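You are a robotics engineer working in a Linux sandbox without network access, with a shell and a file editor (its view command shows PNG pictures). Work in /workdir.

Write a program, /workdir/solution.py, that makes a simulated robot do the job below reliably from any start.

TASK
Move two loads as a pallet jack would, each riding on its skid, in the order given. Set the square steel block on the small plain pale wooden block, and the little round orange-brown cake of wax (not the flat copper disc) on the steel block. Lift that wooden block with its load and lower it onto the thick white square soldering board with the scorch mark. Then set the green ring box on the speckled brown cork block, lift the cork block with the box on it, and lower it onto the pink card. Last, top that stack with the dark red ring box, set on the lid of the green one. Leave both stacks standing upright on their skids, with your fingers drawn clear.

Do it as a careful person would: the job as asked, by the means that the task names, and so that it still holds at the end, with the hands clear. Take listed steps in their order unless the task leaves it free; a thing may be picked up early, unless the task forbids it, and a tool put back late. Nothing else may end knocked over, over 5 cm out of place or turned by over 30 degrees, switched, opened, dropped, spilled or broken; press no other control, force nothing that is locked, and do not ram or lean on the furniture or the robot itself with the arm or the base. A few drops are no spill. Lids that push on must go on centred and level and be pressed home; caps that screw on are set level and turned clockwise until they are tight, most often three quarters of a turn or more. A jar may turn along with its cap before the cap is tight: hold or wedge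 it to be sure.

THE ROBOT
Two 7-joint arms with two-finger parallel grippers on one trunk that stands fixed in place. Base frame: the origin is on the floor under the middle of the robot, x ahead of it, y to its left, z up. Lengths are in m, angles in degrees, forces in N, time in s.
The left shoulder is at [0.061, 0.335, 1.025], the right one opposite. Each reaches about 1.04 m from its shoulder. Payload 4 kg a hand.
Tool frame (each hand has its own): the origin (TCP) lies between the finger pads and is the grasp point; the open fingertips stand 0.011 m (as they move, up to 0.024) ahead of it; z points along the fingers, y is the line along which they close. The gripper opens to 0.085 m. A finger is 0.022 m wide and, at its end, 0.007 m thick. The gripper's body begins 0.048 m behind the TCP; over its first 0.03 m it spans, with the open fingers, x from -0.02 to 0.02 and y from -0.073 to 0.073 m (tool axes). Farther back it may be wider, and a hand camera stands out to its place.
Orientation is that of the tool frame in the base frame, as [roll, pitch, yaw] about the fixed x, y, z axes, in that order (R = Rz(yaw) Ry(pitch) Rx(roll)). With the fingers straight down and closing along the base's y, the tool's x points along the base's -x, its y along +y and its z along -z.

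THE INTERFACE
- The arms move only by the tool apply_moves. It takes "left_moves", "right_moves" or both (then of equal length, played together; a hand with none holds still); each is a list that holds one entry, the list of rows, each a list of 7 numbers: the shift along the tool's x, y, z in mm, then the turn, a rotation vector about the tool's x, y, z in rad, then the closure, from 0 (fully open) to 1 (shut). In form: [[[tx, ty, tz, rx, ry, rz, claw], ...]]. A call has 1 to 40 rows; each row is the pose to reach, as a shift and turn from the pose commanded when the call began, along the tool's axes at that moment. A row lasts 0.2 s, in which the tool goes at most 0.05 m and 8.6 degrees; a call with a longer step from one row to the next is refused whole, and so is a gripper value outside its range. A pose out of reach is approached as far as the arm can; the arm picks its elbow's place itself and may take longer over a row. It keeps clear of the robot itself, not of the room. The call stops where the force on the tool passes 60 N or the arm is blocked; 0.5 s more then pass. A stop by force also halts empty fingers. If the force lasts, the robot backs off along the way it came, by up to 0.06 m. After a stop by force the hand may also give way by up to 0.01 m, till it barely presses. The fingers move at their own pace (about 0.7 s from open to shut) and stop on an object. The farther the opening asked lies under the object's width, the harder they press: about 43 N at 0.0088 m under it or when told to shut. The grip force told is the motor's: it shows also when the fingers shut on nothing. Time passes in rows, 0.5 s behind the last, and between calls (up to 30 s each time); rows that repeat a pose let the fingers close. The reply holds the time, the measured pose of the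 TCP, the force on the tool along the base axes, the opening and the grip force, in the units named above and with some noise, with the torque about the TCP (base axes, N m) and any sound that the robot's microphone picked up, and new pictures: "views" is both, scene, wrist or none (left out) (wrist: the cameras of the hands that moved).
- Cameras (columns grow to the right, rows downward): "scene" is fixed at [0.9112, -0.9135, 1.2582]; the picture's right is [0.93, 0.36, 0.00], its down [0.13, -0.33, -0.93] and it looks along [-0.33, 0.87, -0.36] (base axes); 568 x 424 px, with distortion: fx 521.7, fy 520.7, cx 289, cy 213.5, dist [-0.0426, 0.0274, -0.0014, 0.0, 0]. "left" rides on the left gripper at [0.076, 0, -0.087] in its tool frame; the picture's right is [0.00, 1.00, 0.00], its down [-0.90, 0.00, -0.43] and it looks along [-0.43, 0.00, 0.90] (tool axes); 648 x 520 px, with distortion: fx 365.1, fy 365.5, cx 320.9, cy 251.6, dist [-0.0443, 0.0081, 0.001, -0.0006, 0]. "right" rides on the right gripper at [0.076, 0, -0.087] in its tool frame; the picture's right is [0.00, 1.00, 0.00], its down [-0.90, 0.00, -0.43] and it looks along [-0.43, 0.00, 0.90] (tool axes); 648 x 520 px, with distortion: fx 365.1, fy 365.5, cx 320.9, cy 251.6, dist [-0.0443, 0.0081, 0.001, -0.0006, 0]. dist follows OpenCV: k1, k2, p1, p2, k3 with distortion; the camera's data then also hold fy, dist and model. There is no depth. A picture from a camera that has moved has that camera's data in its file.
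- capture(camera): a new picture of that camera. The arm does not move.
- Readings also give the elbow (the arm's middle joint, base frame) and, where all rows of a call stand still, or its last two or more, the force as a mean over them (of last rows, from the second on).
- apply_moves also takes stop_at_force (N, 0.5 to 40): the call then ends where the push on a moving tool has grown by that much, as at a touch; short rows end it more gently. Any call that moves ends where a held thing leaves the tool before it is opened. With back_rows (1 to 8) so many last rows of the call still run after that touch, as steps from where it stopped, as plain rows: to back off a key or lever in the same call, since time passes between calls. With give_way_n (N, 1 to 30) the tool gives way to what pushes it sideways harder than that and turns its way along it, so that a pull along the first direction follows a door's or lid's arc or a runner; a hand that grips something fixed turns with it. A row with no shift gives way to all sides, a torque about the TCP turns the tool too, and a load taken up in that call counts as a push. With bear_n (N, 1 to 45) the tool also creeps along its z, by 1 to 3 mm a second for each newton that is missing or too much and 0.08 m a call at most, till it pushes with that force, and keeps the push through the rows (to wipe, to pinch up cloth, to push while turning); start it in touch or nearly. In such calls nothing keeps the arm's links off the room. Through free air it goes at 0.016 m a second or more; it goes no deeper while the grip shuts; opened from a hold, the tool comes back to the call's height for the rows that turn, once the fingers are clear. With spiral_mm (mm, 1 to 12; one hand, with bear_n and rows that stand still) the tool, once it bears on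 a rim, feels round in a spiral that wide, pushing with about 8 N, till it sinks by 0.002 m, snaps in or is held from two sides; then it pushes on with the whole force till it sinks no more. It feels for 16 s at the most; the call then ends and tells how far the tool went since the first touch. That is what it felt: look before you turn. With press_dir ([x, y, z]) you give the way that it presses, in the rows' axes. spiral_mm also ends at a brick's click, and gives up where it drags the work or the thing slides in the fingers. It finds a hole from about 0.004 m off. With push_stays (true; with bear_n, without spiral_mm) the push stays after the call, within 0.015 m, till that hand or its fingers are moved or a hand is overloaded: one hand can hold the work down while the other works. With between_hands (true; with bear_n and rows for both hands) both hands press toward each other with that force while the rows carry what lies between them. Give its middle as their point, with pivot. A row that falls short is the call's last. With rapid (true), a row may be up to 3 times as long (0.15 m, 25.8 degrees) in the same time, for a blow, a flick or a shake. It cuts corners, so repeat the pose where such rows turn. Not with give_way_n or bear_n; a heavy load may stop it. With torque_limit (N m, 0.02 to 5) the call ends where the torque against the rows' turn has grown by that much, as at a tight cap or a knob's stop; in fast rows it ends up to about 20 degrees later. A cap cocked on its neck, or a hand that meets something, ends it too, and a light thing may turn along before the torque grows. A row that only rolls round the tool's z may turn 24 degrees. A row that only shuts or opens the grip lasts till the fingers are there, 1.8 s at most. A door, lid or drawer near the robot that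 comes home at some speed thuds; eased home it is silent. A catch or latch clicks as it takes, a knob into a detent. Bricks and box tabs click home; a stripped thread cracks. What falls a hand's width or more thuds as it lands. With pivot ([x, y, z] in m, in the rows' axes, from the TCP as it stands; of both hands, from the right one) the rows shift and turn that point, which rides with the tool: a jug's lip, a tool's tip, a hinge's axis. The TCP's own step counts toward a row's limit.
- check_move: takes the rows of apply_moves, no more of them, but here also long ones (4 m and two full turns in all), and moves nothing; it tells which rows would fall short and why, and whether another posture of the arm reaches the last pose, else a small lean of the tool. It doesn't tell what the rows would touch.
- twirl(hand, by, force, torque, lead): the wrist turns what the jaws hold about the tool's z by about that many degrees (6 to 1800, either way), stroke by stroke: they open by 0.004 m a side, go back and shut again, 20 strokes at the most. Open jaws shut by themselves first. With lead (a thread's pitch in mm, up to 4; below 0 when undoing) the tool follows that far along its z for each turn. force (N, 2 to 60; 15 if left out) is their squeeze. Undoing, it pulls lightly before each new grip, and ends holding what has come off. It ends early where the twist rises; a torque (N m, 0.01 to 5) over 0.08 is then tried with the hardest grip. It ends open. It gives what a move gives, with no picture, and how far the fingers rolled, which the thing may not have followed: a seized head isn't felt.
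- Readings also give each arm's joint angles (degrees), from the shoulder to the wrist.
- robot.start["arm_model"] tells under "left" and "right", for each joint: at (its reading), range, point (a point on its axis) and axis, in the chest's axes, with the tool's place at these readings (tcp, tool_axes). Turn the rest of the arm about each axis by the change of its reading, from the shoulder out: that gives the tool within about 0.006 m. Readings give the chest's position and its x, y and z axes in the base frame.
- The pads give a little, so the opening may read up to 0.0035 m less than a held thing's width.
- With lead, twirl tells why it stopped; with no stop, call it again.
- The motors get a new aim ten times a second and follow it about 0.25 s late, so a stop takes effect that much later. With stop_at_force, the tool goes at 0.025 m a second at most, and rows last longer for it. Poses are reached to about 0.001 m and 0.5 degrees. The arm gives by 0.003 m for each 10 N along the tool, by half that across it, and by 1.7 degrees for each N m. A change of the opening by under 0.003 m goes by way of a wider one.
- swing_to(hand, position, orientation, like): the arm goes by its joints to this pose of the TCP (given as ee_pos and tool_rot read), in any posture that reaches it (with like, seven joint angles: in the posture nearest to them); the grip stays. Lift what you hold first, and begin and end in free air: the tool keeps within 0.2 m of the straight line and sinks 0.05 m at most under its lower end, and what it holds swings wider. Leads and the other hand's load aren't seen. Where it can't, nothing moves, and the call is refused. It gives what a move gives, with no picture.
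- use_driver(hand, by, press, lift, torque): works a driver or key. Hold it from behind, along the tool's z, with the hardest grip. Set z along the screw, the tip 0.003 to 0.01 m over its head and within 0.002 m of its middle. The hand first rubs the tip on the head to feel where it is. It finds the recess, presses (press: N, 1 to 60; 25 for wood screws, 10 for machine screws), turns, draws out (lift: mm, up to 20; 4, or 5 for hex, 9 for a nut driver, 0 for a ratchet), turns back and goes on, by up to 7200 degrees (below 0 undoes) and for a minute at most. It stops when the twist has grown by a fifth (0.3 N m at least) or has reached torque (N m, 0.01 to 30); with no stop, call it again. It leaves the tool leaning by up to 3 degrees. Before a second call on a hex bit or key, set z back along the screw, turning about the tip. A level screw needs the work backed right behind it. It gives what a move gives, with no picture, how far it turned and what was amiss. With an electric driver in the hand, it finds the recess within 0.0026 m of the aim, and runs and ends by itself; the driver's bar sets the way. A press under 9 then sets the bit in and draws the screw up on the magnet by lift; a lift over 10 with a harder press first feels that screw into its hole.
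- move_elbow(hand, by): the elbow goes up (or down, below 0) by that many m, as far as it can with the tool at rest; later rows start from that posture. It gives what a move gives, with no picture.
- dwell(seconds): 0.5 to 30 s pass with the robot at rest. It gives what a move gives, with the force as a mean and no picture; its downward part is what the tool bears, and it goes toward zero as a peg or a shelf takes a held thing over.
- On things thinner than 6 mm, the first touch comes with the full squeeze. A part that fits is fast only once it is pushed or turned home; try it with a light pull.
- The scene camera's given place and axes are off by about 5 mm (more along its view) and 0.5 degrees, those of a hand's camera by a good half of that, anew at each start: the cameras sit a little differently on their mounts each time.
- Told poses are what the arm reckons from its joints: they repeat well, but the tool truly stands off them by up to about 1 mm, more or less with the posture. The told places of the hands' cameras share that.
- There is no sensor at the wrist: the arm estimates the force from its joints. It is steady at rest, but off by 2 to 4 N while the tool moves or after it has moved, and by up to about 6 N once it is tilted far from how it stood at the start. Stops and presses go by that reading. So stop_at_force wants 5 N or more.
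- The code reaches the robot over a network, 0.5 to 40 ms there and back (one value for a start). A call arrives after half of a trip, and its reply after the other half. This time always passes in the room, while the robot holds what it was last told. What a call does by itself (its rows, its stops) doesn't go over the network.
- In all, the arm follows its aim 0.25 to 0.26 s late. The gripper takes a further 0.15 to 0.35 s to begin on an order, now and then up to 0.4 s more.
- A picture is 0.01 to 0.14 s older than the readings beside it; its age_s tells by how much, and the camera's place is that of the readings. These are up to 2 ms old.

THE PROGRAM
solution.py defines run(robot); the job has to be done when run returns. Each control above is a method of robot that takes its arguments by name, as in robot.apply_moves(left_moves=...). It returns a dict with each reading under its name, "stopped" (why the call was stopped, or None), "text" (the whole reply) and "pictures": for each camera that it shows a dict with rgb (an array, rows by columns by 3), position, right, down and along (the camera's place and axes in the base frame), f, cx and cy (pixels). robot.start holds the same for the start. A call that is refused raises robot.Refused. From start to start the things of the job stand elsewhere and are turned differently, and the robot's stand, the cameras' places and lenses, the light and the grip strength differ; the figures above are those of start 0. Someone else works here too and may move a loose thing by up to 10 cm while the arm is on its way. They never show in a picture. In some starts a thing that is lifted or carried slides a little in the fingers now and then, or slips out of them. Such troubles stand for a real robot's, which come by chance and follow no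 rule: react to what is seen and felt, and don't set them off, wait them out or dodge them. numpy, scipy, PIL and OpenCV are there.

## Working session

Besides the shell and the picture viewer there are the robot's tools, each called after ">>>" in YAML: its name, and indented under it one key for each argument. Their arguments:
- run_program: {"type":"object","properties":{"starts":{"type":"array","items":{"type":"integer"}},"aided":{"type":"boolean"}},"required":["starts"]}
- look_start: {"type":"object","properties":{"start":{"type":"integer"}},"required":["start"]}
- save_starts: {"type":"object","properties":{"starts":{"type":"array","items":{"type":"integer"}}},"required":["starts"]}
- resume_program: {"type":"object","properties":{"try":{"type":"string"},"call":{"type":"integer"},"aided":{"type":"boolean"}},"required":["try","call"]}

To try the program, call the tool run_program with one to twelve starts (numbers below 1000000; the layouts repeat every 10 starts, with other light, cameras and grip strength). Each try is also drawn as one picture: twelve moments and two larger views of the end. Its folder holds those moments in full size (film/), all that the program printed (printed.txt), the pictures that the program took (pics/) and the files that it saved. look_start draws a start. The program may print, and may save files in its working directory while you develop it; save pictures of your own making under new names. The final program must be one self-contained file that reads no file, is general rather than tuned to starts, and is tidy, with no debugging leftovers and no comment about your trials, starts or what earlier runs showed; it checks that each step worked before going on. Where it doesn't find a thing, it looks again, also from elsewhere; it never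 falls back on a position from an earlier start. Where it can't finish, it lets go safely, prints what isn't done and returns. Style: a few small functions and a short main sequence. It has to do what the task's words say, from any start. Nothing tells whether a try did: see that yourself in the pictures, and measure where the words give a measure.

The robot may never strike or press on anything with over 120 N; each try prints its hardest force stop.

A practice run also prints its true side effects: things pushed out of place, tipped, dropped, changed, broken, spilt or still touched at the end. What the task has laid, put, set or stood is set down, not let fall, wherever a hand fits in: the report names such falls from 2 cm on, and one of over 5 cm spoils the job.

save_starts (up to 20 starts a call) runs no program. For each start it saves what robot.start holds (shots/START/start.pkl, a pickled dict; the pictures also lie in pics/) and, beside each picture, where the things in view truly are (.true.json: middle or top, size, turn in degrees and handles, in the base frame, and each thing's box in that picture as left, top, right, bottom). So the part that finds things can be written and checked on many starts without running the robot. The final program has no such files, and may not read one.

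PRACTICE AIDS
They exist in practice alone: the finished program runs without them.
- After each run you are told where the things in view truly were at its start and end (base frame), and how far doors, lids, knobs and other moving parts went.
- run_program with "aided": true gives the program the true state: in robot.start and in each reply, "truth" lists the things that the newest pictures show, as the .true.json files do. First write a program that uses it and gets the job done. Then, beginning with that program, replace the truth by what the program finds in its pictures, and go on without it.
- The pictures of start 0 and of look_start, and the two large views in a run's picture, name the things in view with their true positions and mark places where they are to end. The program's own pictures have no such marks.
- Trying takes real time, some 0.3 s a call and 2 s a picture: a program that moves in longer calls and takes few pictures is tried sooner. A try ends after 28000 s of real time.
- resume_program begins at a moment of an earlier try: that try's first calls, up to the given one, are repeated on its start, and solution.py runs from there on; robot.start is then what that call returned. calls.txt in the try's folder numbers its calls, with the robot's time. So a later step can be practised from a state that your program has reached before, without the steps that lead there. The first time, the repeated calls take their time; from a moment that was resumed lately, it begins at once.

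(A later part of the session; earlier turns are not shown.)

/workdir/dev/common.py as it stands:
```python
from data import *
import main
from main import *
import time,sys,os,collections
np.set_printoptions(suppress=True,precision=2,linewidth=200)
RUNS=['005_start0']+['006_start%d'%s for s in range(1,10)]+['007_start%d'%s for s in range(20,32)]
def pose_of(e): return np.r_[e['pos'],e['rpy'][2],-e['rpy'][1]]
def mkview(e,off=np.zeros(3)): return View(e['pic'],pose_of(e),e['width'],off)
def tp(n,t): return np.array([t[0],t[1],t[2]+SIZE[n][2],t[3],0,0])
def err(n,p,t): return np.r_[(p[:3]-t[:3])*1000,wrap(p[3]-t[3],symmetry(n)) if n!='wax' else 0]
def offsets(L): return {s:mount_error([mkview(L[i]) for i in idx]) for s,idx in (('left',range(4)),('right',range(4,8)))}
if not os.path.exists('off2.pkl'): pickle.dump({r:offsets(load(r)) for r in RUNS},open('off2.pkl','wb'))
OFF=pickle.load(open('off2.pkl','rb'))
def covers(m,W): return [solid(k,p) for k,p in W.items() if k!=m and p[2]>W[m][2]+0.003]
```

```bash
cd /workdir; cmp dev/main.py solution.py && echo same; wc -l solution.py; sed -n 1,300p solution.py
```

```text
same
862 solution.py
"""Load two skids and move them like a pallet jack, guided by the hand cameras.

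Lengths are in m and angles in degrees. A thing's place is the middle of its top face, its yaw and
its lean about the base's y and x; a hand's pose is the tool point, its heading and its forward tilt.
"""
import itertools

import cv2
import numpy as np
from scipy import ndimage, optimize
from scipy.spatial.transform import Rotation

STEPS = [("steel", "wood"), ("wax", "steel"), ("wood", "board"),
         ("green", "cork"), ("cork", "card"), ("red", "green")]
LOAD = {base: name for name, base in STEPS}
SKID = {"steel": "wood", "wax": "wood", "green": "cork"}
# Length, width, height; whatever rides comes before what carries it.
SIZE = {"wax": (0.02, 0.02, 0.014), "red": (0.05, 0.05, 0.036), "green": (0.05, 0.05, 0.036),
        "steel": (0.064, 0.064, 0.019), "cork": (0.11, 0.062, 0.03), "wood": (0.1, 0.07, 0.016),
        "card": (0.127, 0.076, 0.002), "board": (0.17, 0.15, 0.011), "slate": (0.33, 0.205, 0.004)}
THINGS, BOXES = list(SIZE), ("green", "red")
# After a fall a thing may lie on its side, with its top toward its x axis, or stand on its head.
SIZE |= {"lying " + name: SIZE[name][::-1] for name in ("wax", *BOXES)}
SIZE |= {"upturned " + name: SIZE[name] for name in BOXES}
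BEVEL = {"cork": 0.004, "green": 0.003, "red": 0.003, "wood": 0.002}
# Ranges of hue, saturation, value and grain, once a picture is balanced to the bench top's colour.
BENCH_RGB = np.array([208, 175, 101])
LOOKS = {"wax": ((30, 58), (0.4, 0.8), (0.25, 2), (0, 1)),
         "red": ((-35, 10), (0.36, 0.72), (0.08, 0.7), (0, 1)),
         "green": ((105, 200), (0.15, 0.7), (0.05, 0.75), (0, 1)),
         "steel": ((-90, 270), (0, 0.27), (0, 3), (0, 1)),
         "cork": ((18, 45), (0.25, 0.7), (0.3, 2), (0.014, 1)),
         "wood": ((28, 70), (0.18, 0.65), (0.25, 2), (0, 1)),
         "card": ((-65, 3), (0.1, 0.48), (0.45, 2), (0, 1)),
         "board": ((-90, 270), (0, 0.33), (0.5, 3), (0, 1)),
         "slate": ((-90, 270), (0, 0.3), (0.08, 0.6), (0, 1)),
         "bench": ((28, 70), (0.25, 0.9), (0.3, 2), (0, 1)),
         "glare": ((-90, 270), (0, 0.25), (0.8, 3), (0, 1))}
# Contrast of the fainter things' edges, and grades of a match.
CONTRAST = {"wax": 0.55, "cork": 0.6}
FAINT, GOOD, SURE = 0.1, 0.3, 0.4
# How far the fingertips reach below the thing's middle, and how far the jaws squeeze.
GRIP = {"steel": (0.0065, 0.012), "wood": (0.005, 0.012), "cork": (0, 0.0095),
        "wax": (0.004, 0.0025), "green": (0.01, 0.006), "red": (0.01, 0.006)}

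BENCH = 0.853
CELL = 0.0025
GRID = np.dstack(np.meshgrid(np.arange(0.42, 1.02, CELL), np.arange(-0.68, 0.68, CELL), [BENCH]))
OPEN, REACH = 0.0853, 0.735
UP, NOWHERE = np.array([0, 0, 1, 0, 0]), np.empty((0, 3))
ATTEMPTS = 16


class Trouble(Exception):
    """A step did not go as planned."""


# Geometry

def wrap(angle, period=360):
    return (angle + period / 2) % period - period / 2


def kind(name):
    return name.split()[-1]


def symmetry(name):
    return 15 if name == "wax" else 90 if SIZE[name][0] == SIZE[name][1] else 180


def outline(name, n=16):
    """Points round the top face, n to a side, and their outward normals."""
    if name == "wax":
        a = np.arange(4 * n) * np.pi / (2 * n)
        normal = np.c_[np.cos(a), np.sin(a), 0 * a]
        return normal * SIZE[name] / 2, normal
    normal = np.repeat([[1, 0, 0], [0, 1, 0], [-1, 0, 0], [0, -1, 0]], n, axis=0)
    along = np.tile(np.linspace(-0.9, 0.9, n), 4)[:, None] * np.cross([0, 0, 1], normal)
    return (normal + along) * SIZE[name] / 2, normal


def rims(name):
    """The edges round a thing's two ends: points, tangents, and normals of the side and of the end."""
    shape, order = ("wax", [2, 1, 0]) if name == "lying wax" else (name, [0, 1, 2])
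    rim, out = (np.tile(v, (2, 1))[:, order] for v in outline(shape))
    end = np.repeat([[0, 0, 1], [0, 0, -1]], len(rim) // 2, axis=0)[:, order]
    points = rim + end * (SIZE[shape][2] / 2 - BEVEL.get(kind(name), 0)) - [0, 0, SIZE[name][2] / 2]
    return points, np.cross(end, out), out, end


def attitude(place):
    return Rotation.from_euler("zyx", np.asarray(place)[..., 3:], degrees=True)


def placed(points, place):
    """Points of a thing in the base frame, for one place or a list of them."""
    return points @ attitude(place).inv().as_matrix() + np.asarray(place)[..., None, :3]


def local(points, place):
    return attitude(place).inv().apply(points[..., :3] - place[:3])


def lean(place):
    """About how far the thing is off level."""
    return np.hypot(*place[4:])


def tipped(place):
    """Four places of a box with about the same middle, each tipped halfway over one of its edges."""
    leans = Rotation.from_euler("yz", [[40, place[3] + turned] for turned in range(0, 360, 90)], degrees=True)
    return np.c_[placed([0, 0, -0.022], place) + leans.apply([0, 0, 0.022]), leans.as_euler("zyx", degrees=True)]


def solid(name, place):
    rim = outline(name)[0]
    return placed(np.vstack([rim, rim - [0, 0, SIZE[name][2]]]), place)


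def within(points, name, place, slack=0):
    """Whether all these points lie over or under the thing."""
    return (np.abs(local(points, place)[..., :2]) < np.array(SIZE[name][:2]) / 2 + slack).all()


def near(place, other):
    return other is not None and np.linalg.norm(place[:3] - other[:3]) < 0.006


def cells(points):
    """Column and row of the bench map under each point."""
    index = np.round((points - GRID[0, 0])[:, :2] / CELL).astype(np.int32)
    return np.clip(index, 0, np.array(GRID.shape[1::-1], np.int32) - 1)


def widen(heights, reach):
    return cv2.dilate(heights, cv2.getStructuringElement(cv2.MORPH_ELLIPSE, (2 * round(reach / CELL) + 1,) * 2))


def headroom(points, heights):
    """How far the lowest of these points stays above a height map."""
    column, row = cells(points).T
    return (points[:, 2] - heights[row, column]).min()


def turn(pose):
    return Rotation.from_euler("xyz", [180, -pose[4], pose[3]], degrees=True)


def tip(width):
    """How far the fingertips stand ahead of the tool point."""
    return np.sqrt(0.0575 ** 2 - (width / 2 - 0.0057) ** 2) - 0.033


def hand_parts(width):
    """Corners of the pads, links, knuckles and palm in the tool frame."""
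    y, z = width / 2, tip(width)
    prisms = [(0.011, [(y, z), (y + 0.01, z), (y + 0.014, z - 0.04), (y, z - 0.04)]),
              (0.014, [(y, z - 0.04), (y + 0.03, z - 0.042), (0.073, -0.09), (0.02, -0.09)]),
              (0.019, [(y - 0.002, z - 0.041), (y + 0.014, z - 0.041), (0.04, -0.09), (0.006, -0.07)]),
              (0.015, [(0, -0.056), (0.03, -0.056), (0.04, -0.1), (0, -0.1)])]
    return [np.array([(x, side * a, b) for x in (-half, half) for a, b in quad])
            for half, quad in prisms for side in (1, -1)]


def hand_points(width):
    """Points on the fingers, the gripper's body, its camera and the wrist, in the tool frame."""
    y, z = width / 2, tip(width)
    boxes = [((-0.011, 0.011), (y, y + 0.012), (z - 0.036, z)),
             ((-0.014, 0.014), (y, y + 0.03), (z - 0.05, z - 0.035)),
             ((-0.02, 0.02), (0, 0.073), (-0.085, -0.05)),
             ((-0.06, 0.1), (0, 0.016), (-0.12, -0.075)),
             ((-0.05, -0.04), (0, 0.035), (-0.33, -0.12))]
    grids = [np.meshgrid(*[np.linspace(a, b, 2 + int((b - a) / 0.012)) for a, b in box]) for box in boxes]
    points = np.vstack([np.stack(grid, -1).reshape(-1, 3) for grid in grids])
    return np.vstack([points, points * [1, -1, 1]])


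def climb(score, start, span, rounds=4, n=5):
    """Maximise a score on ever finer grids round a start."""
    best, span = np.array(start, float), np.array(span, float)
    grid = np.stack(np.meshgrid(*[np.linspace(-1, 1, n) if s else [0] for s in span]), -1)
    for _ in range(rounds):
        tries = best + grid.reshape(-1, len(span)) * span
        best, span = tries[score(tries).argmax()], span / 2
    return best


# Seeing

class View:
    """A hand camera's picture as fields of shade, edge direction and colour."""

    def __init__(self, picture, pose, width, gains, mount=(0, 0, 0)):
        K = np.array([[picture["f"], 0, picture["cx"]], [0, picture["fy"], picture["cy"]], [0, 0, 1]])
        rgb = cv2.undistort(picture["rgb"], K, np.array(picture["dist"], float))
        scale = np.clip((picture["position"][2] - BENCH - 0.02) / 0.3, 0.4, 1)
        rgb = cv2.resize(rgb, None, fx=scale, fy=scale, interpolation=cv2.INTER_AREA) * np.float32(gains)
        shrink = [[scale, 0, (scale - 1) / 2], [0, scale, (scale - 1) / 2], [0, 0, 1]]
        self.matrix = shrink @ K @ [picture["right"], picture["down"], picture["along"]]
        self.pose, self.width = pose, width
        self.eye = picture["position"] + turn(pose).apply(mount)
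        self.shade = np.log(rgb.mean(2) + 10)
        log = cv2.GaussianBlur(np.log(rgb + 40), None, 1.2)
        gx, gy = cv2.Sobel(log, -1, 1, 0, scale=1 / 8), cv2.Sobel(log, -1, 0, 1, scale=1 / 8)
        xx, yy, xy = (gx * gx).sum(2), (gy * gy).sum(2), (gx * gy).sum(2)
        peak = cv2.dilate(xx + yy, np.ones((5, 5))) + 4 * np.median(xx + yy) + 0.008 ** 2
        self.edges = np.dstack([yy - xx, -2 * xy]) / peak[..., None]
        hue, sat, val = cv2.split(cv2.cvtColor(cv2.GaussianBlur(rgb, None, 1.5) / 255, cv2.COLOR_RGB2HSV))
        grain = cv2.blur(np.abs(log[..., 1] - cv2.GaussianBlur(log[..., 1], None, 4)), (9, 9))
        self.colours = np.dstack([(hue + 90) % 360 - 90, sat * val / np.maximum(val, 0.25), val, grain])

    def project(self, points):
        q = (points - self.eye) @ self.matrix.T
        return (q[..., :2] / np.maximum(q[..., 2:], 0.005)).astype(np.float32)

    def sample(self, image, points):
        return cv2.remap(image, self.project(points), None, cv2.INTER_LINEAR)

    def clear(self, solids=()):
        """Mask of the pixels that neither the hand nor these solids hide."""
        mask = np.ones(self.edges.shape[:2], np.float32)
        hand = [turn(self.pose).apply(part) + self.pose[:3] for part in hand_parts(self.width)]
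        for corners in [*hand, *solids]:
            cv2.fillConvexPoly(mask, cv2.convexHull(self.project(corners).astype(np.int32)), 0)
        return cv2.erode(mask, np.ones((7, 7)), borderValue=0)

    def like(self, name):
        return cv2.inRange(self.colours, *np.array(LOOKS[kind(name)], float).T).astype(np.float32) / 255

    def along(self, points, tangents, edges=None):
        """How well the picture's edges run along these tangents, from -1 to 1."""
        step = self.project(points + 0.002 * tangents) - self.project(points)
        angle = 2 * np.arctan2(step[..., 1], step[..., 0])
        edge = self.sample(self.edges if edges is None else edges, points)
        return edge[..., 0] * np.cos(angle) + edge[..., 1] * np.sin(angle)


def balance(pictures):
    """The channel gains that give the bench top its known colour."""
    rgb = np.vstack([picture["rgb"][::4, ::4] for picture in pictures])
    top = cv2.inRange(cv2.cvtColor(np.float32(rgb / 255), cv2.COLOR_RGB2HSV), (20, 0.35, 0.15), (70, 1, 1))
    return BENCH_RGB / np.median(np.vstack([BENCH_RGB, rgb[top > 0]]), axis=0)


def mount_error(views):
    """How far the camera sits off its told place, from where it sees its own finger pads."""
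    ends = np.array([((-7, 0, -1.3), (7, 0, -1.3)), ((-10.6, 0, -6), (-10.6, 0, -30)),
                     ((11, 1.4, -6), (11, 1.4, -34)), ((11, 6.6, -6), (11, 6.6, -34)),
                     ((11, 1, -4.2), (11, 6, -4.2)), ((11, 2, -38.6), (11, 6, -38.6))]) / 1000
    ends += [0, views[0].width / 2, tip(views[0].width)]
    a, b = np.vstack([ends, ends * [1, -1, 1]]).transpose(1, 0, 2)
    points, tangents = np.linspace(a, b, 8).reshape(-1, 3), np.tile(b - a, (8, 1))

    def score(errors):
        return sum(view.along((points - errors[:, None]) @ turn(view.pose).as_matrix().T + view.pose[:3],
                              turn(view.pose).apply(tangents)).mean(1) for view in views)

    return climb(score, climb(score, np.zeros(3), [0.009] * 3, 1, 23), [0.001] * 3)


class Fit:
    """Matches one thing's edges and colour to some views."""

    def __init__(self, name, views, covers=()):
        self.name, self.covers, self.round = name, covers, name == "wax"
        self.layers = [(view, view.clear(covers), view.like(name)) for view in views]

    def sides(self, places):
        """For each place and side, the summed edge match and how much of the side is in view."""
        points, *directions = (placed(v, places) for v in rims(self.name))
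        tangent, out, end = (v - places[:, None, :3] for v in directions)
        total, seen = np.zeros((2, *points.shape[:2]))
        for view, clear, _ in self.layers:
            if view.sample(clear, points[:1]).any():
                side, cap = ((normal * (view.eye - points)).sum(-1) > 0.01 for normal in (out, end))
                weight = np.where(side, 0.5, cap) * view.sample(clear, points)
                total += weight * view.along(points, tangent)
                seen += weight
        return [a.reshape(len(places), 2, 4, -1).sum(1).mean(2) for a in (total, seen)]

    def score(self, places, start, freedom=0.018):
        total, seen = self.sides(places)
        stray = (places - start) / [freedom, freedom, 0.1, 27, 130, 130]
        return total.sum(1) / (seen.sum(1) + 0.5) - (stray ** 2).sum(1)

    def quality(self, place, sides=3):
        """Grade of the match: enough sides must be in view, each with its edge, and the top have its colour."""
        total, seen = (a[0] for a in self.sides(place[None]))
        match = (total / (seen + 0.05))[seen > 0.12]
        if len(match) < sides:
            return 0
        rim, normal = outline(self.name)
        face = placed(np.vstack([0.3 * rim, 0.55 * rim, 0.75 * rim, 0.85 * rim, rim - 0.003 * normal]), place[None])
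        right = sum(view.sample(clear * like, face).sum() for view, clear, like in self.layers)
        shown = sum(view.sample(clear, face).sum() for view, clear, _ in self.layers)
        colour = min(1, (right + 2) / (shown + 2) / 0.7)
        return colour * (match.mean() + match.min()) / 2 / CONTRAST.get(kind(self.name), 1)

    def slide(self, start, reach=0.005):
```

```bash
cd /workdir; sed -n 300,600p solution.py
```

```text
    def slide(self, start, reach=0.005):
        """The best place near this one at the same height."""
        twist = 0 if self.round else min(8, 70 * reach / SIZE[self.name][0])
        place = climb(lambda p: self.score(p, start), start, [reach, reach, 0, twist, 0, 0], 1, 9)
        return climb(lambda p: self.score(p, start), place, [0.002, 0.002, 0, twist / 2, 0, 0])

    def tumble(self, start):
        """The best place near this one at any height and lean."""
        span = np.array([0.012, 0.012, 0.015, 10, 30, 30])
        for _ in range(2):
            start = optimize.differential_evolution(
                lambda p: -self.score(p.T, start, 0.06), np.c_[start - span, start + span], x0=start, maxiter=40,
                popsize=20, tol=0, polish=False, vectorized=True, updating="deferred", seed=0).x
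        return start

    def template(self, yaw):
        """Kernels for the two edge channels and for the wrong-colour channel of the top face."""
        rim, normal = (placed(v, [0, 0, 0, yaw, 0, 0])[:, :2] for v in outline(self.name, 24))
        half = int(np.abs(rim).max() / CELL) + 2
        kernels = np.zeros((3, 2 * half + 1, 2 * half + 1), np.float32)
        column, row = np.round(rim / CELL + half).astype(int).T
        angle = 2 * np.arctan2(normal[:, 1], normal[:, 0])
        np.add.at(kernels, (slice(2), row, column), -np.array([np.cos(angle), np.sin(angle)]) / len(rim))
        cv2.fillConvexPoly(kernels[2], np.round(0.85 * rim / CELL + half).astype(np.int32), 1)
        kernels[2] *= -0.6 / kernels[2].sum()
        return kernels

    def search(self, rise):
        """The likeliest places on the whole bench, with the underside this far above it."""
        grid = GRID + [0, 0, rise + SIZE[self.name][2]]
        maps = np.zeros((*grid.shape[:2], 4), np.float32)
        for view, clear, like in self.layers:
            blur = 255 * CELL / (view.eye[2] - grid[0, 0, 2])
            soft = cv2.GaussianBlur(view.edges, None, blur) * (1 + blur / 2)
            edges = [view.along(grid, np.array(tangent), soft) for tangent in ([1, 0, 0], [1, 1, 0])]
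            layers = [*edges, 1 - view.sample(like, grid), np.ones(grid.shape[:2])]
            maps += np.dstack(layers) * view.sample(clear, grid)[..., None]
        maps /= maps[..., 3:] + 0.3
        yaws = np.arange(0, 1 if self.round else symmetry(self.name), 5)
        scores = [sum(cv2.filter2D(maps[..., k], -1, kernel, borderType=cv2.BORDER_CONSTANT)
                      for k, kernel in enumerate(self.template(yaw))) for yaw in yaws]
        best, yaw = np.max(scores, 0), yaws[np.argmax(scores, 0)]
        peaks = sorted(zip(*np.nonzero(best >= cv2.dilate(best, np.ones((9, 9))))), key=lambda p: -best[p])
        return [self.slide(np.r_[grid[p], yaw[p], 0, 0]) for p in peaks[:3]]

    def find(self, last=None, seat=None):
        """The best match's worth and place: where the thing last was, else anywhere, also under its load's seat."""
        rise = 0 if seat is None else seat[2] - SIZE[self.name][2] - BENCH

        def worth(place):
            """A hidden thing is inferred from its load only if that stands raised or where the thing was."""
            stayed = near(place, last)
            bears = seat is not None and abs(local(seat, place)[2]) < 0.006 and within(seat, self.name, place)
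            bonus = 0.1 * stayed + 0.35 * (bears and (stayed or seat[2] > BENCH + 0.007))
            return self.quality(place, sides=1 if stayed else 3) + bonus

        tries = [] if last is None else [self.slide(last), last]
        if not tries or self.quality(tries[0], sides=2) < GOOD:
            tries += self.search(0)
            if rise > 0.007:
                tries += [self.slide(seat), *self.search(rise)]
            if unsure := max(map(worth, tries)) < SURE:
                tries += [place for level in np.arange(0.007, 0.075, 0.007) for place in self.search(level)]
            if unsure or last is not None:
                tries.append(self.tumble(max(tries, key=worth)))
        return max(map(worth, tries)), max(tries, key=worth)

    def seam(self, place):
        """Above zero if a box's seam shows on the side of its middle where the lid should be."""
        order = [2, 1, 0] if self.name.startswith("lying") else [0, 1, 2]
        rim, normal = outline(kind(self.name))
        bands = np.linspace(rim - [0, 0, 0.01], rim + [0, 0, 0.01], 21)[..., order]
        total, seen = 0, 0.01
        for view, clear, _ in self.layers:
            at = Fit(self.name, [view], self.covers).slide(place, 0.002)
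            points, ray = placed(bands - [0, 0, SIZE[self.name][2] / 2], at), local(view.eye, at)
            facing = np.clip(normal[:, order] @ ray / np.linalg.norm(ray) - 0.2, 0, 1)
            weight = facing * view.sample(clear, points).min(0)
            shade = (view.sample(view.shade, points) * weight).reshape(len(bands), 4, -1).sum(2)
            crease = np.abs(shade[4:-4] - (shade[8:] + shade[:-8]) / 2)
            total, seen = total + (crease[-4:].max(0) - crease[:4].max(0)).sum(), seen + weight.sum()
        return total / seen


def how_it_fell(name, worth, place, views, covers):
    """Name, worth and place of a thing that has shifted, and so may no longer be upright."""
    lying = Fit("lying " + name, views, covers)
    if name in BOXES:
        at = lying.find()[1]
        leaning = map(lying.tumble, tipped(at) if worth < SURE else [])
        at = max([at, *(found for found in leaning if abs(lying.seam(found)) > 0.025)], key=lying.quality)
    else:
        tries = [lying.slide(np.r_[place[:2], place[2] + 0.003, yaw, 0, 0]) for yaw in range(0, 180, 15)]
        at = lying.tumble(max(tries, key=lying.quality))
    if (other := lying.quality(at)) > worth + 0.05:
        return lying.name, other, at + [0, 0, 0, 180 * (name in BOXES and lying.seam(at) < 0), 0, 0]
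    # A slanting top or a very dark seam is a lid ajar, not a box on its head.
    if name in BOXES and lean(place) < 9 and -0.075 < Fit(name, views, covers).seam(place) < -0.018:
        return "upturned " + name, worth, place
    return name, worth, place


def clutter(views, solids, front):
    """Guessed heights of whatever else is on the bench: the wider a patch, the taller."""
    bare = shown = 0
    for view in views:
        clear = view.clear(solids) * (1 - view.like("glare"))
        bare, shown = bare + view.sample(clear * view.like("bench"), GRID), shown + view.sample(clear, GRID)
    odd = (bare + 0.2 < 0.55 * shown) & (GRID[..., 0] > front)
    patches = ndimage.label(ndimage.binary_opening(odd, iterations=2))[0]
    across = np.sqrt(np.bincount(patches.ravel())) * CELL
    return widen(BENCH + (patches > 0) * np.clip(1.3 * across, 0.027, 0.055)[patches], 0.005)


class Bench:
    """Where the things are, as last seen or carried."""

    def __init__(self):
        self.places, self.clutter = {}, None
        self.front = None  # whatever shows nearer than this may be floor

    def solids(self, above=0):
        return [solid(name, place) for name, place in self.places.items() if place[2] > above]

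    def seat(self, name):
        """The place of the thing's underside, if it is known."""
        if name not in self.places:
            return None
        return np.r_[placed([0, 0, -SIZE[name][2]], self.places[name])[0], self.places[name][3:]]

    def above(self, name, base):
        place, under = self.places[name], self.places[base]
        return local(place, under)[2] > 0.001 and within(place, base, under)

    def stack(self, name):
        """The thing and all that rides on it, from the bottom up."""
        return [name] + sorted((other for other in self.places if self.above(other, name)),
                               key=lambda other: self.places[other][2])

    def settled(self, name):
        """The place that the thing would have, flat on whatever is under its middle."""
        place = self.places[name]
        floors = [self.places[other] for other in self.places if self.above(name, other)]
        floor = min([np.r_[0, 0, BENCH, 0, 0, 0], *floors], key=lambda floor: local(place, floor)[2])
        return np.r_[place[:2], place[2] - local(place, floor)[2] + SIZE[name][2], place[3], floor[4:]]

    def rests_on(self, name, base):
        if name not in self.places or base not in self.places:
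            return False
        under, slack = self.places[base], min(0.006, SIZE[name][1] / 8)
        *offset, gap = local(self.seat(name), under)
        centred = base == "card" and np.linalg.norm(offset) < 0.012
        return abs(gap) < 0.006 and (centred or within(solid(name, self.places[name]), base, under, slack))

    def heights(self, without):
        heights = GRID[..., 2]
        for name in self.places.keys() - without:
            corners = solid(name, self.places[name])
            top = cv2.fillConvexPoly(0 * heights, cv2.convexHull(cells(corners)), corners[:, 2].max())
            heights = np.maximum(heights, top)
        return heights

    def grounded(self, name):
        """Whether the thing lies flat on the bench, clear of the board."""
        corners = solid(name, self.places[name])
        column, row = cells(corners).T
        return max(corners[:, 2].max() - SIZE[name][2], self.heights(GRIP)[row, column].max()) < BENCH + 0.008

    def free_spot(self, heights, toward, avoid):
        """A bare place with room round it, away from some points, near the robot and toward another place."""
        bare = (np.maximum(heights, self.clutter) <= BENCH) & (GRID[..., 0] > self.front - 0.02)
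        column, row = cells(avoid).T
        bare[row, column] = False
        room = ndimage.distance_transform_edt(bare) * CELL
        merit = 10 * np.minimum(room, 0.075) - GRID[..., 0] - 2 * (GRID[..., 1] - 0.6 * toward[1]) ** 2
        return np.r_[GRID.reshape(-1, 3)[merit.argmax()], 0, 0, 0]

    def locate(self, views):
        """Find all things from the top down, then settle them on their supports from the bottom up."""
        last, self.places = self.places, {}
        for name in THINGS:
            worth, place = Fit(name, views, self.solids()).find(last.get(name), self.seat(LOAD.get(name)))
            if last and "lying " + name in SIZE and not near(place, last.get(name)):
                name, worth, place = how_it_fell(name, worth, place, views, self.solids())
            if worth > GOOD:
                self.places[name] = place
        for name, place in reversed(self.places.items()):
            fit = self.fit(name, views)
            flat = fit.slide(self.settled(name))
            if abs(flat[2] - place[2]) < 0.006 and lean(place) < 30 or fit.quality(flat) > 0.75 * fit.quality(place):
                self.places[name] = flat
        self.front = self.front or min((place[0] for place in self.places.values()), default=0)
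        self.clutter = clutter(views, self.solids(), self.front)

    def fit(self, name, views):
        return Fit(name, views, self.solids(self.places[name][2] + 0.003))

    def hidden(self, name, view):
        return self.fit(name, [view]).sides(self.places[name][None])[1].max() <= 0.12

    def grade(self, name, view, update=False):
        """How well the thing shows where it is believed to be; a good match may correct the belief."""
        fit = self.fit(name, [view])
        place = fit.slide(self.places[name])
        quality = fit.quality(place, sides=1)
        if update and quality > GOOD:
            self.places[name] = place
        return quality

    def follow(self, names, before, after):
        """Move these things along with a hand that went from one pose to another."""
        swing = turn(after) * turn(before).inv()
        for name in names:
            place = self.places[name]
            self.places[name] = np.r_[after[:3] + swing.apply(place[:3] - before[:3]),
                                      (swing * attitude(place)).as_euler("zyx", degrees=True)]


# Moving

class Arm:
    def __init__(self, robot, side):
        self.robot, self.side, self.sign = robot, side, 1 if side == "left" else -1
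        self.claw, self.gains, self.mount = 0.0, None, None
        roll = robot.start[side + "_joint angles"][6]
        self.read(robot.start, -90 * self.sign * np.sign(roll))

    def read(self, reply, heading):
        """Take in a reply; the heading given tells which way round the wrist is wound."""
        angles = reply[self.side + "_tool_rot"]
        self.reply, self.axes = reply, Rotation.from_euler("xyz", angles, degrees=True)
        self.pose = np.r_[reply[self.side + "_ee_pos"], heading + wrap(angles[2] - heading), -angles[1]]
        self.width = reply[self.side + "_gripper_width"]
        self.holding = reply[self.side + "_grasp_force"] > 1.2

    def rows(self, poses):
        back = self.axes.inv()
        return {self.side + "_moves": [[[*1000 * back.apply(pose[:3] - self.pose[:3]),
                                         *(back * turn(pose)).as_rotvec(), self.claw] for pose in poses]]}

    def move(self, *poses, step=0.045, **options):
        """Go through these poses, easing in and out, at most a step a row; returns why it stopped, if it did."""
        way = np.vstack([self.pose, *poses])
        legs = np.diff(way, axis=0)
        rows = np.maximum(np.linalg.norm(legs[:, :3], axis=1) / step, np.linalg.norm(legs[:, 3:], axis=1) / 7)
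        marks = np.r_[0, np.cumsum(rows)]
        calls = int(marks[-1] / 24) + 1
        n = int(marks[-1] / calls * np.pi / 2) + 2
        ease = 0.5 - 0.5 * np.cos(np.pi * np.r_[1:n + 1, n] / n)
        held = self.holding
        for call in range(calls):
            path = np.column_stack([np.interp(marks[-1] * (call + ease) / calls, marks, axis) for axis in way.T])
            reply = self.robot.apply_moves(**self.rows(path), **options)
            self.read(reply, (self.pose[3] + path[-1, 3]) / 2)
            if reply["stopped"] or held and not self.holding:
                return reply["stopped"] or "the load slipped out"
        return None

    def go(self, *poses, **options):
        """Like move, but anything short of arriving is trouble."""
        stopped = self.move(*poses, **options)
        if stopped or np.linalg.norm(self.pose[:3] - poses[-1][:3]) > 0.012:
            raise Trouble(f"the {self.side} hand did not arrive: {stopped or 'out of reach'}")

    def reaches(self, *poses):
        way = [self.pose, *poses]
        path = np.vstack([np.linspace(a, b, 4)[1:] for a, b in zip(way, way[1:])])
        return "short" not in self.robot.check_move(**self.rows(path))["text"]

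    def aim_jaws(self, width):
        """Set the opening that the fingers take up during the next move."""
        self.claw = float(np.clip(1 - width / OPEN, 0, 1))

    def grip(self, width):
        self.aim_jaws(width)
        self.read(self.robot.apply_moves(**{self.side + "_moves": [[[0] * 6 + [self.claw]]]}), self.pose[3])

    def shot(self):
        return self.robot.capture(camera=self.side)["pictures"][self.side], self.pose, self.width

    def view(self):
        return View(*self.shot(), self.gains, self.mount)

    def touch_down(self, height):
        """Sink gently until something is felt at this height, or twice at some other."""
        goal = height - 0.004
        for _ in range(12):
            low = np.r_[self.pose[:2], max(goal, BENCH + 0.01), self.pose[3:]]
            if not self.move(low, step=0.002, stop_at_force=7):
                goal -= 0.015
            elif abs(self.pose[2] - height) < 0.003 or not self.holding:
                return
            else:
                height = self.pose[2]
                self.move(self.pose + 0.005 * UP)

    def withdraw(self):
        """Set down anything still held, rise clear and wait at the side."""
        if self.holding:
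            self.touch_down(self.pose[2])
            self.grip(self.width + 0.016)
```

```bash
cd /workdir; sed -n 600,870p solution.py
```

```text
            self.grip(self.width + 0.016)
        for _ in range(2):
            if self.pose[2] < BENCH + 0.15:
                self.move(np.r_[self.pose[:2], BENCH + 0.17, self.pose[3:]], step=0.025)
        self.aim_jaws(OPEN)
        rest = np.array([0.49, 0.42 * self.sign, 1.14, 0, 25])
        if np.linalg.norm(self.pose[:3] - rest[:3]) > 0.05:
            self.move(rest)

    def wrist(self, pose):
        """Where the wrist is at this pose, from the shoulder."""
        return pose[:3] - turn(pose).apply([0, 0, 0.31]) - [0.061, 0.335 * self.sign, 0.965]

    def strain(self, pose):
        """A cost for stretching or winding the arm to this pose."""
        wrist = self.wrist(pose)
        reach, twist = np.linalg.norm(wrist), abs(pose[3] - np.degrees(np.arctan2(wrist[1], wrist[0])))
        if reach > REACH or twist > 150:
            return np.inf
        return 200 * max(reach - 0.62, 0) ** 2 + 100 * max(0.38 - reach, 0) ** 2 + (twist / 120) ** 2

    def lookout(self, pose):
        """A pose well above this one, drawn back as far as the arm's length demands."""
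        high = pose + 0.13 * UP
        wrist = self.wrist(high)
        return high - np.r_[wrist * max(0, 1 - REACH / np.linalg.norm(wrist)), 0, 0]


def hold(width, depth, tilt):
    """The tool point's offset, in tool axes, from a spot that the pads cover and reach this far below."""
    end, angle = tip(width), np.radians(tilt)
    offset = [(0.011 - end) * np.sin(angle), 0, end * np.cos(angle) + 0.011 * abs(np.sin(angle)) - depth]
    return turn([0, 0, 0, 0, tilt]).inv().apply(offset)


def pose_at(spot, offset, heading, tilt):
    return np.r_[spot[:3] + turn([0, 0, 0, heading, tilt]).apply(offset), heading, tilt]


class Transfer:
    """A thing, with what rides on it, goes onto a base; given none, onto a free spot of the bench."""

    def __init__(self, bench, name, base, failed, avoid=NOWHERE):
        self.bench, self.name, self.base, self.toppled = bench, name, base, name != kind(name)
        self.size, (self.depth, self.squeeze) = SIZE[name], GRIP[kind(name)]
        self.stack = bench.stack(self.name)
        self.heights = bench.heights(self.stack)
        self.start = self.middle()
        halfway = (self.start + bench.places.get(dict(STEPS)[kind(name)], self.start)) / 2
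        self.goal = bench.places[base] if base else bench.free_spot(self.heights, halfway, avoid)
        self.clear = (bench.places[self.stack[-1]][2] - self.start[2] + self.size[2] / 2 + 0.01) * UP
        self.tried = [old.pick for old in failed if np.linalg.norm(old.start[:3] - self.start[:3]) < 0.012]
        self.arm = self.gap = self.pick = self.drop = None

    def middle(self):
        """The place of the thing's middle; if it leans, as low as its support lets it be."""
        place, flat = self.bench.places[self.name], self.bench.settled(self.name)
        x, y, z = placed([0, 0, -self.size[2] / 2], place)[0]
        return np.r_[x, y, max(flat[2] - self.size[2] / 2, z - 0.014), place[3:]]

    def options(self, arm, gap, spot, offset, period, tilt, margins):
        """Costs and poses of the ways to have the fingers round the thing at a spot."""
        points = hand_points(gap)
        for heading in wrap(spot[3] + np.arange(0, 360, period)):
            pose = pose_at(spot, offset, heading, tilt)
            if (cost := arm.strain(pose)) < np.inf:
                hand = turn(pose).apply(points) + pose[:3]
                sure, guessed = (sum(headroom(hand, heights) < 0.001 for heights in maps) for maps in margins)
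                askew = abs(turn(pose).apply([0, 1, 0]) @ attitude(spot).apply([0, 0, 1]))
                yield cost + sure ** 2 / 6 + guessed ** 2 / 12 + 10 * askew, pose

    def ways(self):
        """Each way's cost, its tilt at the pick, the turn that it gives and the period of its headings."""
        ways = [(20 * self.toppled + (tilt / 35) ** 2, tilt, 0, symmetry(self.name)) for tilt in range(0, 56, 5)]
        if self.toppled:
            period = 360 if self.name.startswith("lying") and kind(self.name) in BOXES else symmetry(self.name)
            rolls = (70, 60, 50) if self.name.startswith("lying") else (75, 70)
            ways += [((70 - roll) / 10, 55 - roll, roll, period) for roll in rolls]
        return ways

    def plan(self, arms):
        """Choose hand, opening, tilt and headings: in easy reach, clear of other things, unlike failed tries."""
        margins = [[widen(heights, k * CELL) for k in range(7)] for heights in (self.heights, self.bench.clutter)]
        plans = []
        for arm, spare, (effort, tilt, roll, period) in itertools.product(arms, (0.024, 0.013), self.ways()):
            gap, offset = min(OPEN, self.size[1] + spare), hold(self.size[1], self.depth, tilt)
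            rise = (self.size[2] * np.cos(np.radians(roll)) + self.size[0] * np.sin(np.radians(roll))) / 2
            picks = self.options(arm, gap, self.start, offset, period, tilt, margins)
            drops = self.options(arm, gap, self.goal + [0, 0, rise, 0, 0, 0], offset,
                                 15 if self.base in (None, "board", "card") else period, tilt + roll, margins)
            for (first, pick), (second, drop) in itertools.product(picks, drops):
                cost = effort + first + second + 1.5 * (spare < 0.02) + ((drop[3] - pick[3]) / 150) ** 2
                cost += sum(np.abs((pick - old)[3:] / [30, 12]).max() < 1 for old in self.tried)
                cost += abs(wrap(drop[3] - self.goal[3], period)) / 10 if self.base else 0
                plans.append((cost, arm, gap, pick, drop))
        for _, arm, gap, pick, drop in sorted(plans, key=lambda plan: plan[0])[:60]:
            if arm.reaches(arm.lookout(pick), pick, pick + self.clear, drop + self.clear, drop, arm.lookout(drop)):
                self.arm, self.gap, self.pick, self.drop = arm, gap, pick, drop
                return self
        raise Trouble(f"no hand can take the {self.name} to its place")

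    def fingers(self):
        """Points on the low parts of the hand as it takes the thing."""
        hand = turn(self.pick).apply(hand_points(self.gap)) + self.pick[:3]
        return hand[hand[:, 2] < self.pick[2] + 0.07]

    def blocker(self):
        """One of the job's things that stands beside this one, just where the fingers have to come down."""
        bench = self.bench
        for other in sorted(GRIP.keys() & bench.places.keys() - {*self.stack}):
            struck = headroom(self.fingers(), bench.heights(bench.places.keys() - {other})) < 0
            if struck and bench.grounded(other) and bench.grounded(self.name):
                return other
        return None

    def shows(self, view, names, least, update=False):
        """Whether a look finds these things in place; after two vain tries from one place, the survey is trusted."""
        grades = [self.bench.grade(name, view, update) for name in names]
        return (min if update else max)(grades) > least or len(self.tried) >= 2

    def confirm(self, names, least, update=False):
        if not self.shows(self.arm.view(), names, least, update):
            raise Trouble(f"the {self.name} is not as it should be")

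    def take(self):
        """Come down round the thing, seeing at each stage that it is still there, and grip it."""
        arm, (heading, tilt) = self.arm, self.pick[3:]
        arm.go(arm.lookout(self.pick))
        self.confirm(self.stack[1:] or self.stack, GOOD, update=True)
        middle = self.middle()
        heading += wrap(middle[3] - heading, symmetry(self.name))
        self.pick = pose_at(middle, hold(self.size[1], self.depth, tilt), heading, tilt)
        arm.aim_jaws(self.gap)
        arm.go(self.pick + self.clear)
        self.confirm(self.stack, FAINT)
        arm.move(self.pick, step=0.008, stop_at_force=10)
        if (early := arm.pose[2] - self.pick[2]) > 0.002:
            if middle[2] - self.depth + early > self.bench.places[self.name][2] - 0.007:
                raise Trouble(f"the fingers met something beside the {self.name}")
            self.pick, self.drop = (pose + (early + 0.002) * UP for pose in (self.pick, self.drop))
            arm.go(self.pick)
        self.confirm(self.stack, FAINT)
        arm.grip(self.size[1] - self.squeeze)
        self.check_hold()

    def check_hold(self):
        if not self.arm.holding or abs(self.arm.width - self.size[1]) > 0.004:
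            raise Trouble(f"the {self.name} is not in the fingers")

    def carry(self, start, end):
        """Carry the load from over one pose to over another, just clear of what lies between; a stack slowly."""
        load = solid(self.name, self.bench.places[self.name])
        load = np.vstack([load, (load + self.bench.seat(self.name)[:3]) / 2])
        body = np.vstack([hand_points(self.arm.width), turn(start).inv().apply(load - start[:3])])
        ground = widen(np.maximum(self.heights, self.bench.clutter), 0.015).clip(BENCH + 0.012)
        path = np.linspace(start, end, 30)
        need = np.array([pose[2] + 0.02 - headroom(turn(pose).apply(body) + pose[:3], ground) for pose in path])
        along = np.linalg.norm((path - start) * [1, 1, 0, 0.001, 0.001], axis=1)
        path[:, 2] = (need - 0.7 * np.abs(along - along[:, None])).max(1)
        for poses, step in ((path[:1], 0.01), (path, 0.005 if self.stack[1:] else 0.025)):
            self.arm.go(*poses, step=step)
            self.check_hold()
        self.bench.follow(self.stack, start, self.arm.pose)

    def deliver(self):
        """Bring the load onto its base and let go; if the base has gone, bring it back."""
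        arm, bench = self.arm, self.bench
        self.carry(self.pick, self.drop)
        over, view = arm.pose, arm.view()
        there = not self.base or bench.hidden(self.base, view) or self.shows(view, [self.base], FAINT)
        if not there or arm.move(self.drop + 0.018 * UP, step=0.008, stop_at_force=10):
            self.check_hold()
            self.carry(over, self.pick)
            raise Trouble(f"the way down is not as it should be for the {self.name}")
        arm.touch_down(self.drop[2])
        bench.follow(self.stack, over, self.drop)
        for name in self.stack:
            bench.places[name] = bench.settled(name)
        arm.grip(self.gap)
        arm.go(self.drop + self.clear, step=0.02)

    def check(self):
        """See from above that the load stands on its base."""
        arm, bench, name = self.arm, self.bench, self.name
        if not self.base:
            raise Trouble(f"the {name} has been set aside first")
        if name in BOXES:
            self.shut_lid()
        arm.aim_jaws(OPEN)
        arm.go(arm.lookout(self.drop))
        self.confirm(self.stack[1:] or self.stack, GOOD, update=True)
        if not all(bench.rests_on(*step) for step in STEPS if step[0] in self.stack):
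            raise Trouble(f"the {name} does not sit well on the {self.base}")

    def shut_lid(self):
        """Press a box's lid lightly: a grip can leave it ajar by less than a picture shows."""
        arm, narrow = self.arm, 0.01
        lid = pose_at(self.bench.places[self.name], hold(narrow, 0, self.drop[4]), *self.drop[3:])
        arm.go(lid + 0.04 * UP)
        arm.grip(narrow)
        arm.move(lid - 0.003 * UP, step=0.003, stop_at_force=7)
        arm.go(lid + 0.02 * UP)


def transfer_for(arms, bench, name, base, failed):
    """The transfer that does this step, or one that first rights its thing, grounds its skid or makes room."""
    seen, skid = {kind(other): other for other in bench.places}, SKID.get(name)
    for needed in (name, base, skid or base):
        if needed not in seen:
            raise Trouble(f"the {needed} is not to be seen")
    if skid and not bench.grounded(skid):
        in_the_way = within(bench.places[seen[name]], skid, bench.places[skid], SIZE[name][0] / 2 + 0.025)
        return Transfer(bench, seen[name] if in_the_way else skid, None, failed).plan(arms)
    step = Transfer(bench, seen[name], base if seen[name] == name else None, failed).plan(arms)
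    if blocker := step.blocker():
        return Transfer(bench, blocker, None, failed, step.fingers()).plan(arms)
    return step


def survey(arms, bench, shift):
    """Picture the whole bench from above with both hands, calibrate their cameras and locate everything."""
    views = []
    for arm in arms:
        shots = []
        for x, y in ((0.49, 0.14), (0.66, 0.14), (0.66, 0.42), (0.49, 0.42)):
            arm.move(np.array([x + shift, (y + shift) * arm.sign, 1.14, 0, 25]))
            shots.append(arm.shot())
        arm.gains = balance([shot[0] for shot in shots])
        arm.mount = mount_error([View(*shot, arm.gains) for shot in shots])
        views += [View(*shot, arm.gains, arm.mount) for shot in shots]
    bench.locate(views)


def withdraw(arms):
    for arm in arms:
        arm.withdraw()


def undone(bench):
    return [step for step in STEPS if not bench.rests_on(*step)]


def run(robot):
    arms, bench, failed = [Arm(robot, "left"), Arm(robot, "right")], Bench(), []
    for attempt in range(ATTEMPTS):
        withdraw(arms)
        survey(arms, bench, (0, 0.025, -0.025)[attempt % 3])
        if not undone(bench):
            print("Both stacks stand in place.")
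            return
        try:
            for name, base in undone(bench):
                step = transfer_for(arms, bench, name, base, failed)
                failed.append(step)
                step.take()
                step.deliver()
                failed.pop()
                step.check()
                withdraw(arms)
        except (Trouble, robot.Refused) as trouble:
            print(f"Looking again: {trouble}.")
    withdraw(arms)
    print("Not done:", ", ".join(f"{name} onto {base}" for name, base in undone(bench)) or "the final check")
```

```bash
cd /workdir/dev; ls -lt | head -30; cat build.sh; cat ed.py
```

```text
total 129188
-rw-r--r-- 1 agent agent      823 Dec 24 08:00 t56.py
-rw-r--r-- 1 agent agent    43789 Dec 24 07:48 main_v8.py
-rw-r--r-- 1 agent agent    43789 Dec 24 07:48 main.py
-rw-r--r-- 1 agent agent      342 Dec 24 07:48 e94.py
-rw-r--r-- 1 agent agent    43720 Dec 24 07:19 main_v7.py
-rw-r--r-- 1 agent agent     1915 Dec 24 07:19 r1.txt
-rw-r--r-- 1 agent agent     1353 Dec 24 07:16 r2.txt
-rw-r--r-- 1 agent agent      585 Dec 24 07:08 e93.py
-rw-r--r-- 1 agent agent  3020604 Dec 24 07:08 m.png
-rw-r--r-- 1 agent agent      965 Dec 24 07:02 t55.py
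-rw-r--r-- 1 agent agent      950 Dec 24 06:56 t54.py
-rw-r--r-- 1 agent agent     1074 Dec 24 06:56 e92.py
-rw-r--r-- 1 agent agent     1844 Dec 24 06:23 e91.py
-rw-r--r-- 1 agent agent      729 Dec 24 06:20 t53.py
-rw-r--r-- 1 agent agent      884 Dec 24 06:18 t52.py
-rw-r--r-- 1 agent agent      734 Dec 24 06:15 t51.py
-rw-r--r-- 1 agent agent      872 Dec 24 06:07 t50.py
-rw-r--r-- 1 agent agent  1341466 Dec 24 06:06 m508.png
-rw-r--r-- 1 agent agent    42895 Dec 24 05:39 main_v6.py
-rw-r--r-- 1 agent agent     2196 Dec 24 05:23 e90.py
-rw-r--r-- 1 agent agent    42573 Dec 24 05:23 main_v5.py
-rw-r--r-- 1 agent agent     4407 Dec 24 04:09 hooks.py
-rw-r--r-- 1 agent agent     2095 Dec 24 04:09 shuffle.py
-rw-r--r-- 1 agent agent      229 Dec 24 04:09 e5.py
-rw-r--r-- 1 agent agent      726 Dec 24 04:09 t42.py
-rw-r--r-- 1 agent agent      595 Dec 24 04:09 e4.py
-rw-r--r-- 1 agent agent      577 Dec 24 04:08 o2.txt
-rw-r--r-- 1 agent agent      381 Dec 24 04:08 o1.txt
-rw-r--r-- 1 agent agent     1271 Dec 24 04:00 t41.py
#!/bin/sh
cd /workdir/dev && cat main.py "$@" > ../solution.py
s=open('main.py').read()
def sub(a,b,new):
    global s
    i=s.index(a); j=s.index(b,i); s=s[:i]+new+s[j:]
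def rep(a,b):
    global s
    assert s.count(a)==1,(a,s.count(a)); s=s.replace(a,b)
def save(): open('main.py','w').write(s)
```

```bash
cd /workdir/dev; cat t56.py; echo; ls /workdir; ls -t /workdir/tries 2>/dev/null | head -14
```

```text
from pics import *
E=entries('037_start612')
b=Bench(); b.locate(sviews(E[:8]))
c=b.places['cork']; b.places['green']=np.r_[c[:2],c[2]+0.036,c[3],0,0]
for n in ('wood','steel','wax'): b.places[n][:2]=b.places['board'][:2]; b.places[n][2]+=0.03
t=Transfer(b,'cork','card',[])
class A(Arm):
    def __init__(s,side): s.side,s.sign=side,1 if side=='left' else -1
margins=[[widen(h,k*CELL) for k in range(7)] for h in (t.heights,b.clutter)]
print({n:p.round(3).tolist() for n,p in b.places.items() if n in('card','red','cork')})
for tilt in (0,15,30,45):
  for gap in (0.085,0.075):
    off=hold(0.062,0,tilt); arm=A('right')
    o=sorted(t.options(arm,gap,t.goal+[0,0,0.015,0,0,0],off,15,tilt,margins),key=lambda x:x[1][3])
    print(tilt,gap,' '.join('%d:%.1f(%.1f)'%(p[3],c,arm.strain(p)) for c,p in o if 55<abs(p[3])<125))

dev
pics
runs
shots
solution.py
start0
```

```bash
cd /workdir/dev; cat pics.py; ls -t /workdir/runs | head -24
```

```text
from common import *
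import json
def entries(run):
    out=[]
    for f in sorted(glob.glob(f'/workdir/runs/{run}/pics/*.json')):
        n,side=os.path.basename(f)[:-5].split('_')
        if n=='000' or side=='scene' or 'true' in side: continue
        p=json.load(open(f)); p['rgb']=cv2.imread(f[:-5]+'.png')[:,:,::-1].copy()
        r,d,a=(np.array(p[k]) for k in ('right','down','along')); s,c=0.4316,0.9021
        x=-c*d-s*a; z=-s*d+c*a; R=Rotation.from_matrix(np.c_[x,r,z]); ang=R.as_euler('xyz',degrees=True)
        pos=np.array(p['position'])-R.apply([0.076,0,-0.087])
        out.append(dict(n=int(n),side=side,pic=p,pose=np.r_[pos,ang[2],-ang[1]],width=0.0851))
    return out
def sviews(E):
    vs=[]
    for own in (E[:4],E[4:8]):
        g=balance([e['pic'] for e in own])
        m=mount_error([View(e['pic'],e['pose'],e['width'],g) for e in own]); vs+=[View(e['pic'],e['pose'],e['width'],g,m) for e in own]
    return vs
def lsurveys(run):
    L=load(run); idx=[i for i,e in enumerate(L) if e['tag'].startswith('survey')][::8]
    for i in idx:
        T=L[i+7]['all']; yield i,L[i:i+8],{n:np.r_[t[:4],0,0] for n,t in T.items()},{n:t[4] for n,t in T.items()}
def show(b,vs):
    for n,p in b.places.items(): print('  ',n,p.round(3).tolist(),'q %.2f'%Fit(n,vs,b.solids(p[2]+0.003)).quality(p))
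037_start611
037_start614
037_start619
037_start610
037_start618
037_start613
037_start612
037_start615
037_start617
037_start616
036_start500
036_start501
036_start247
036_start270
035_start501
034_start501
033_start501
033_start507
033_start500
033_start506
033_start508
033_start502
033_start505
033_start503
```

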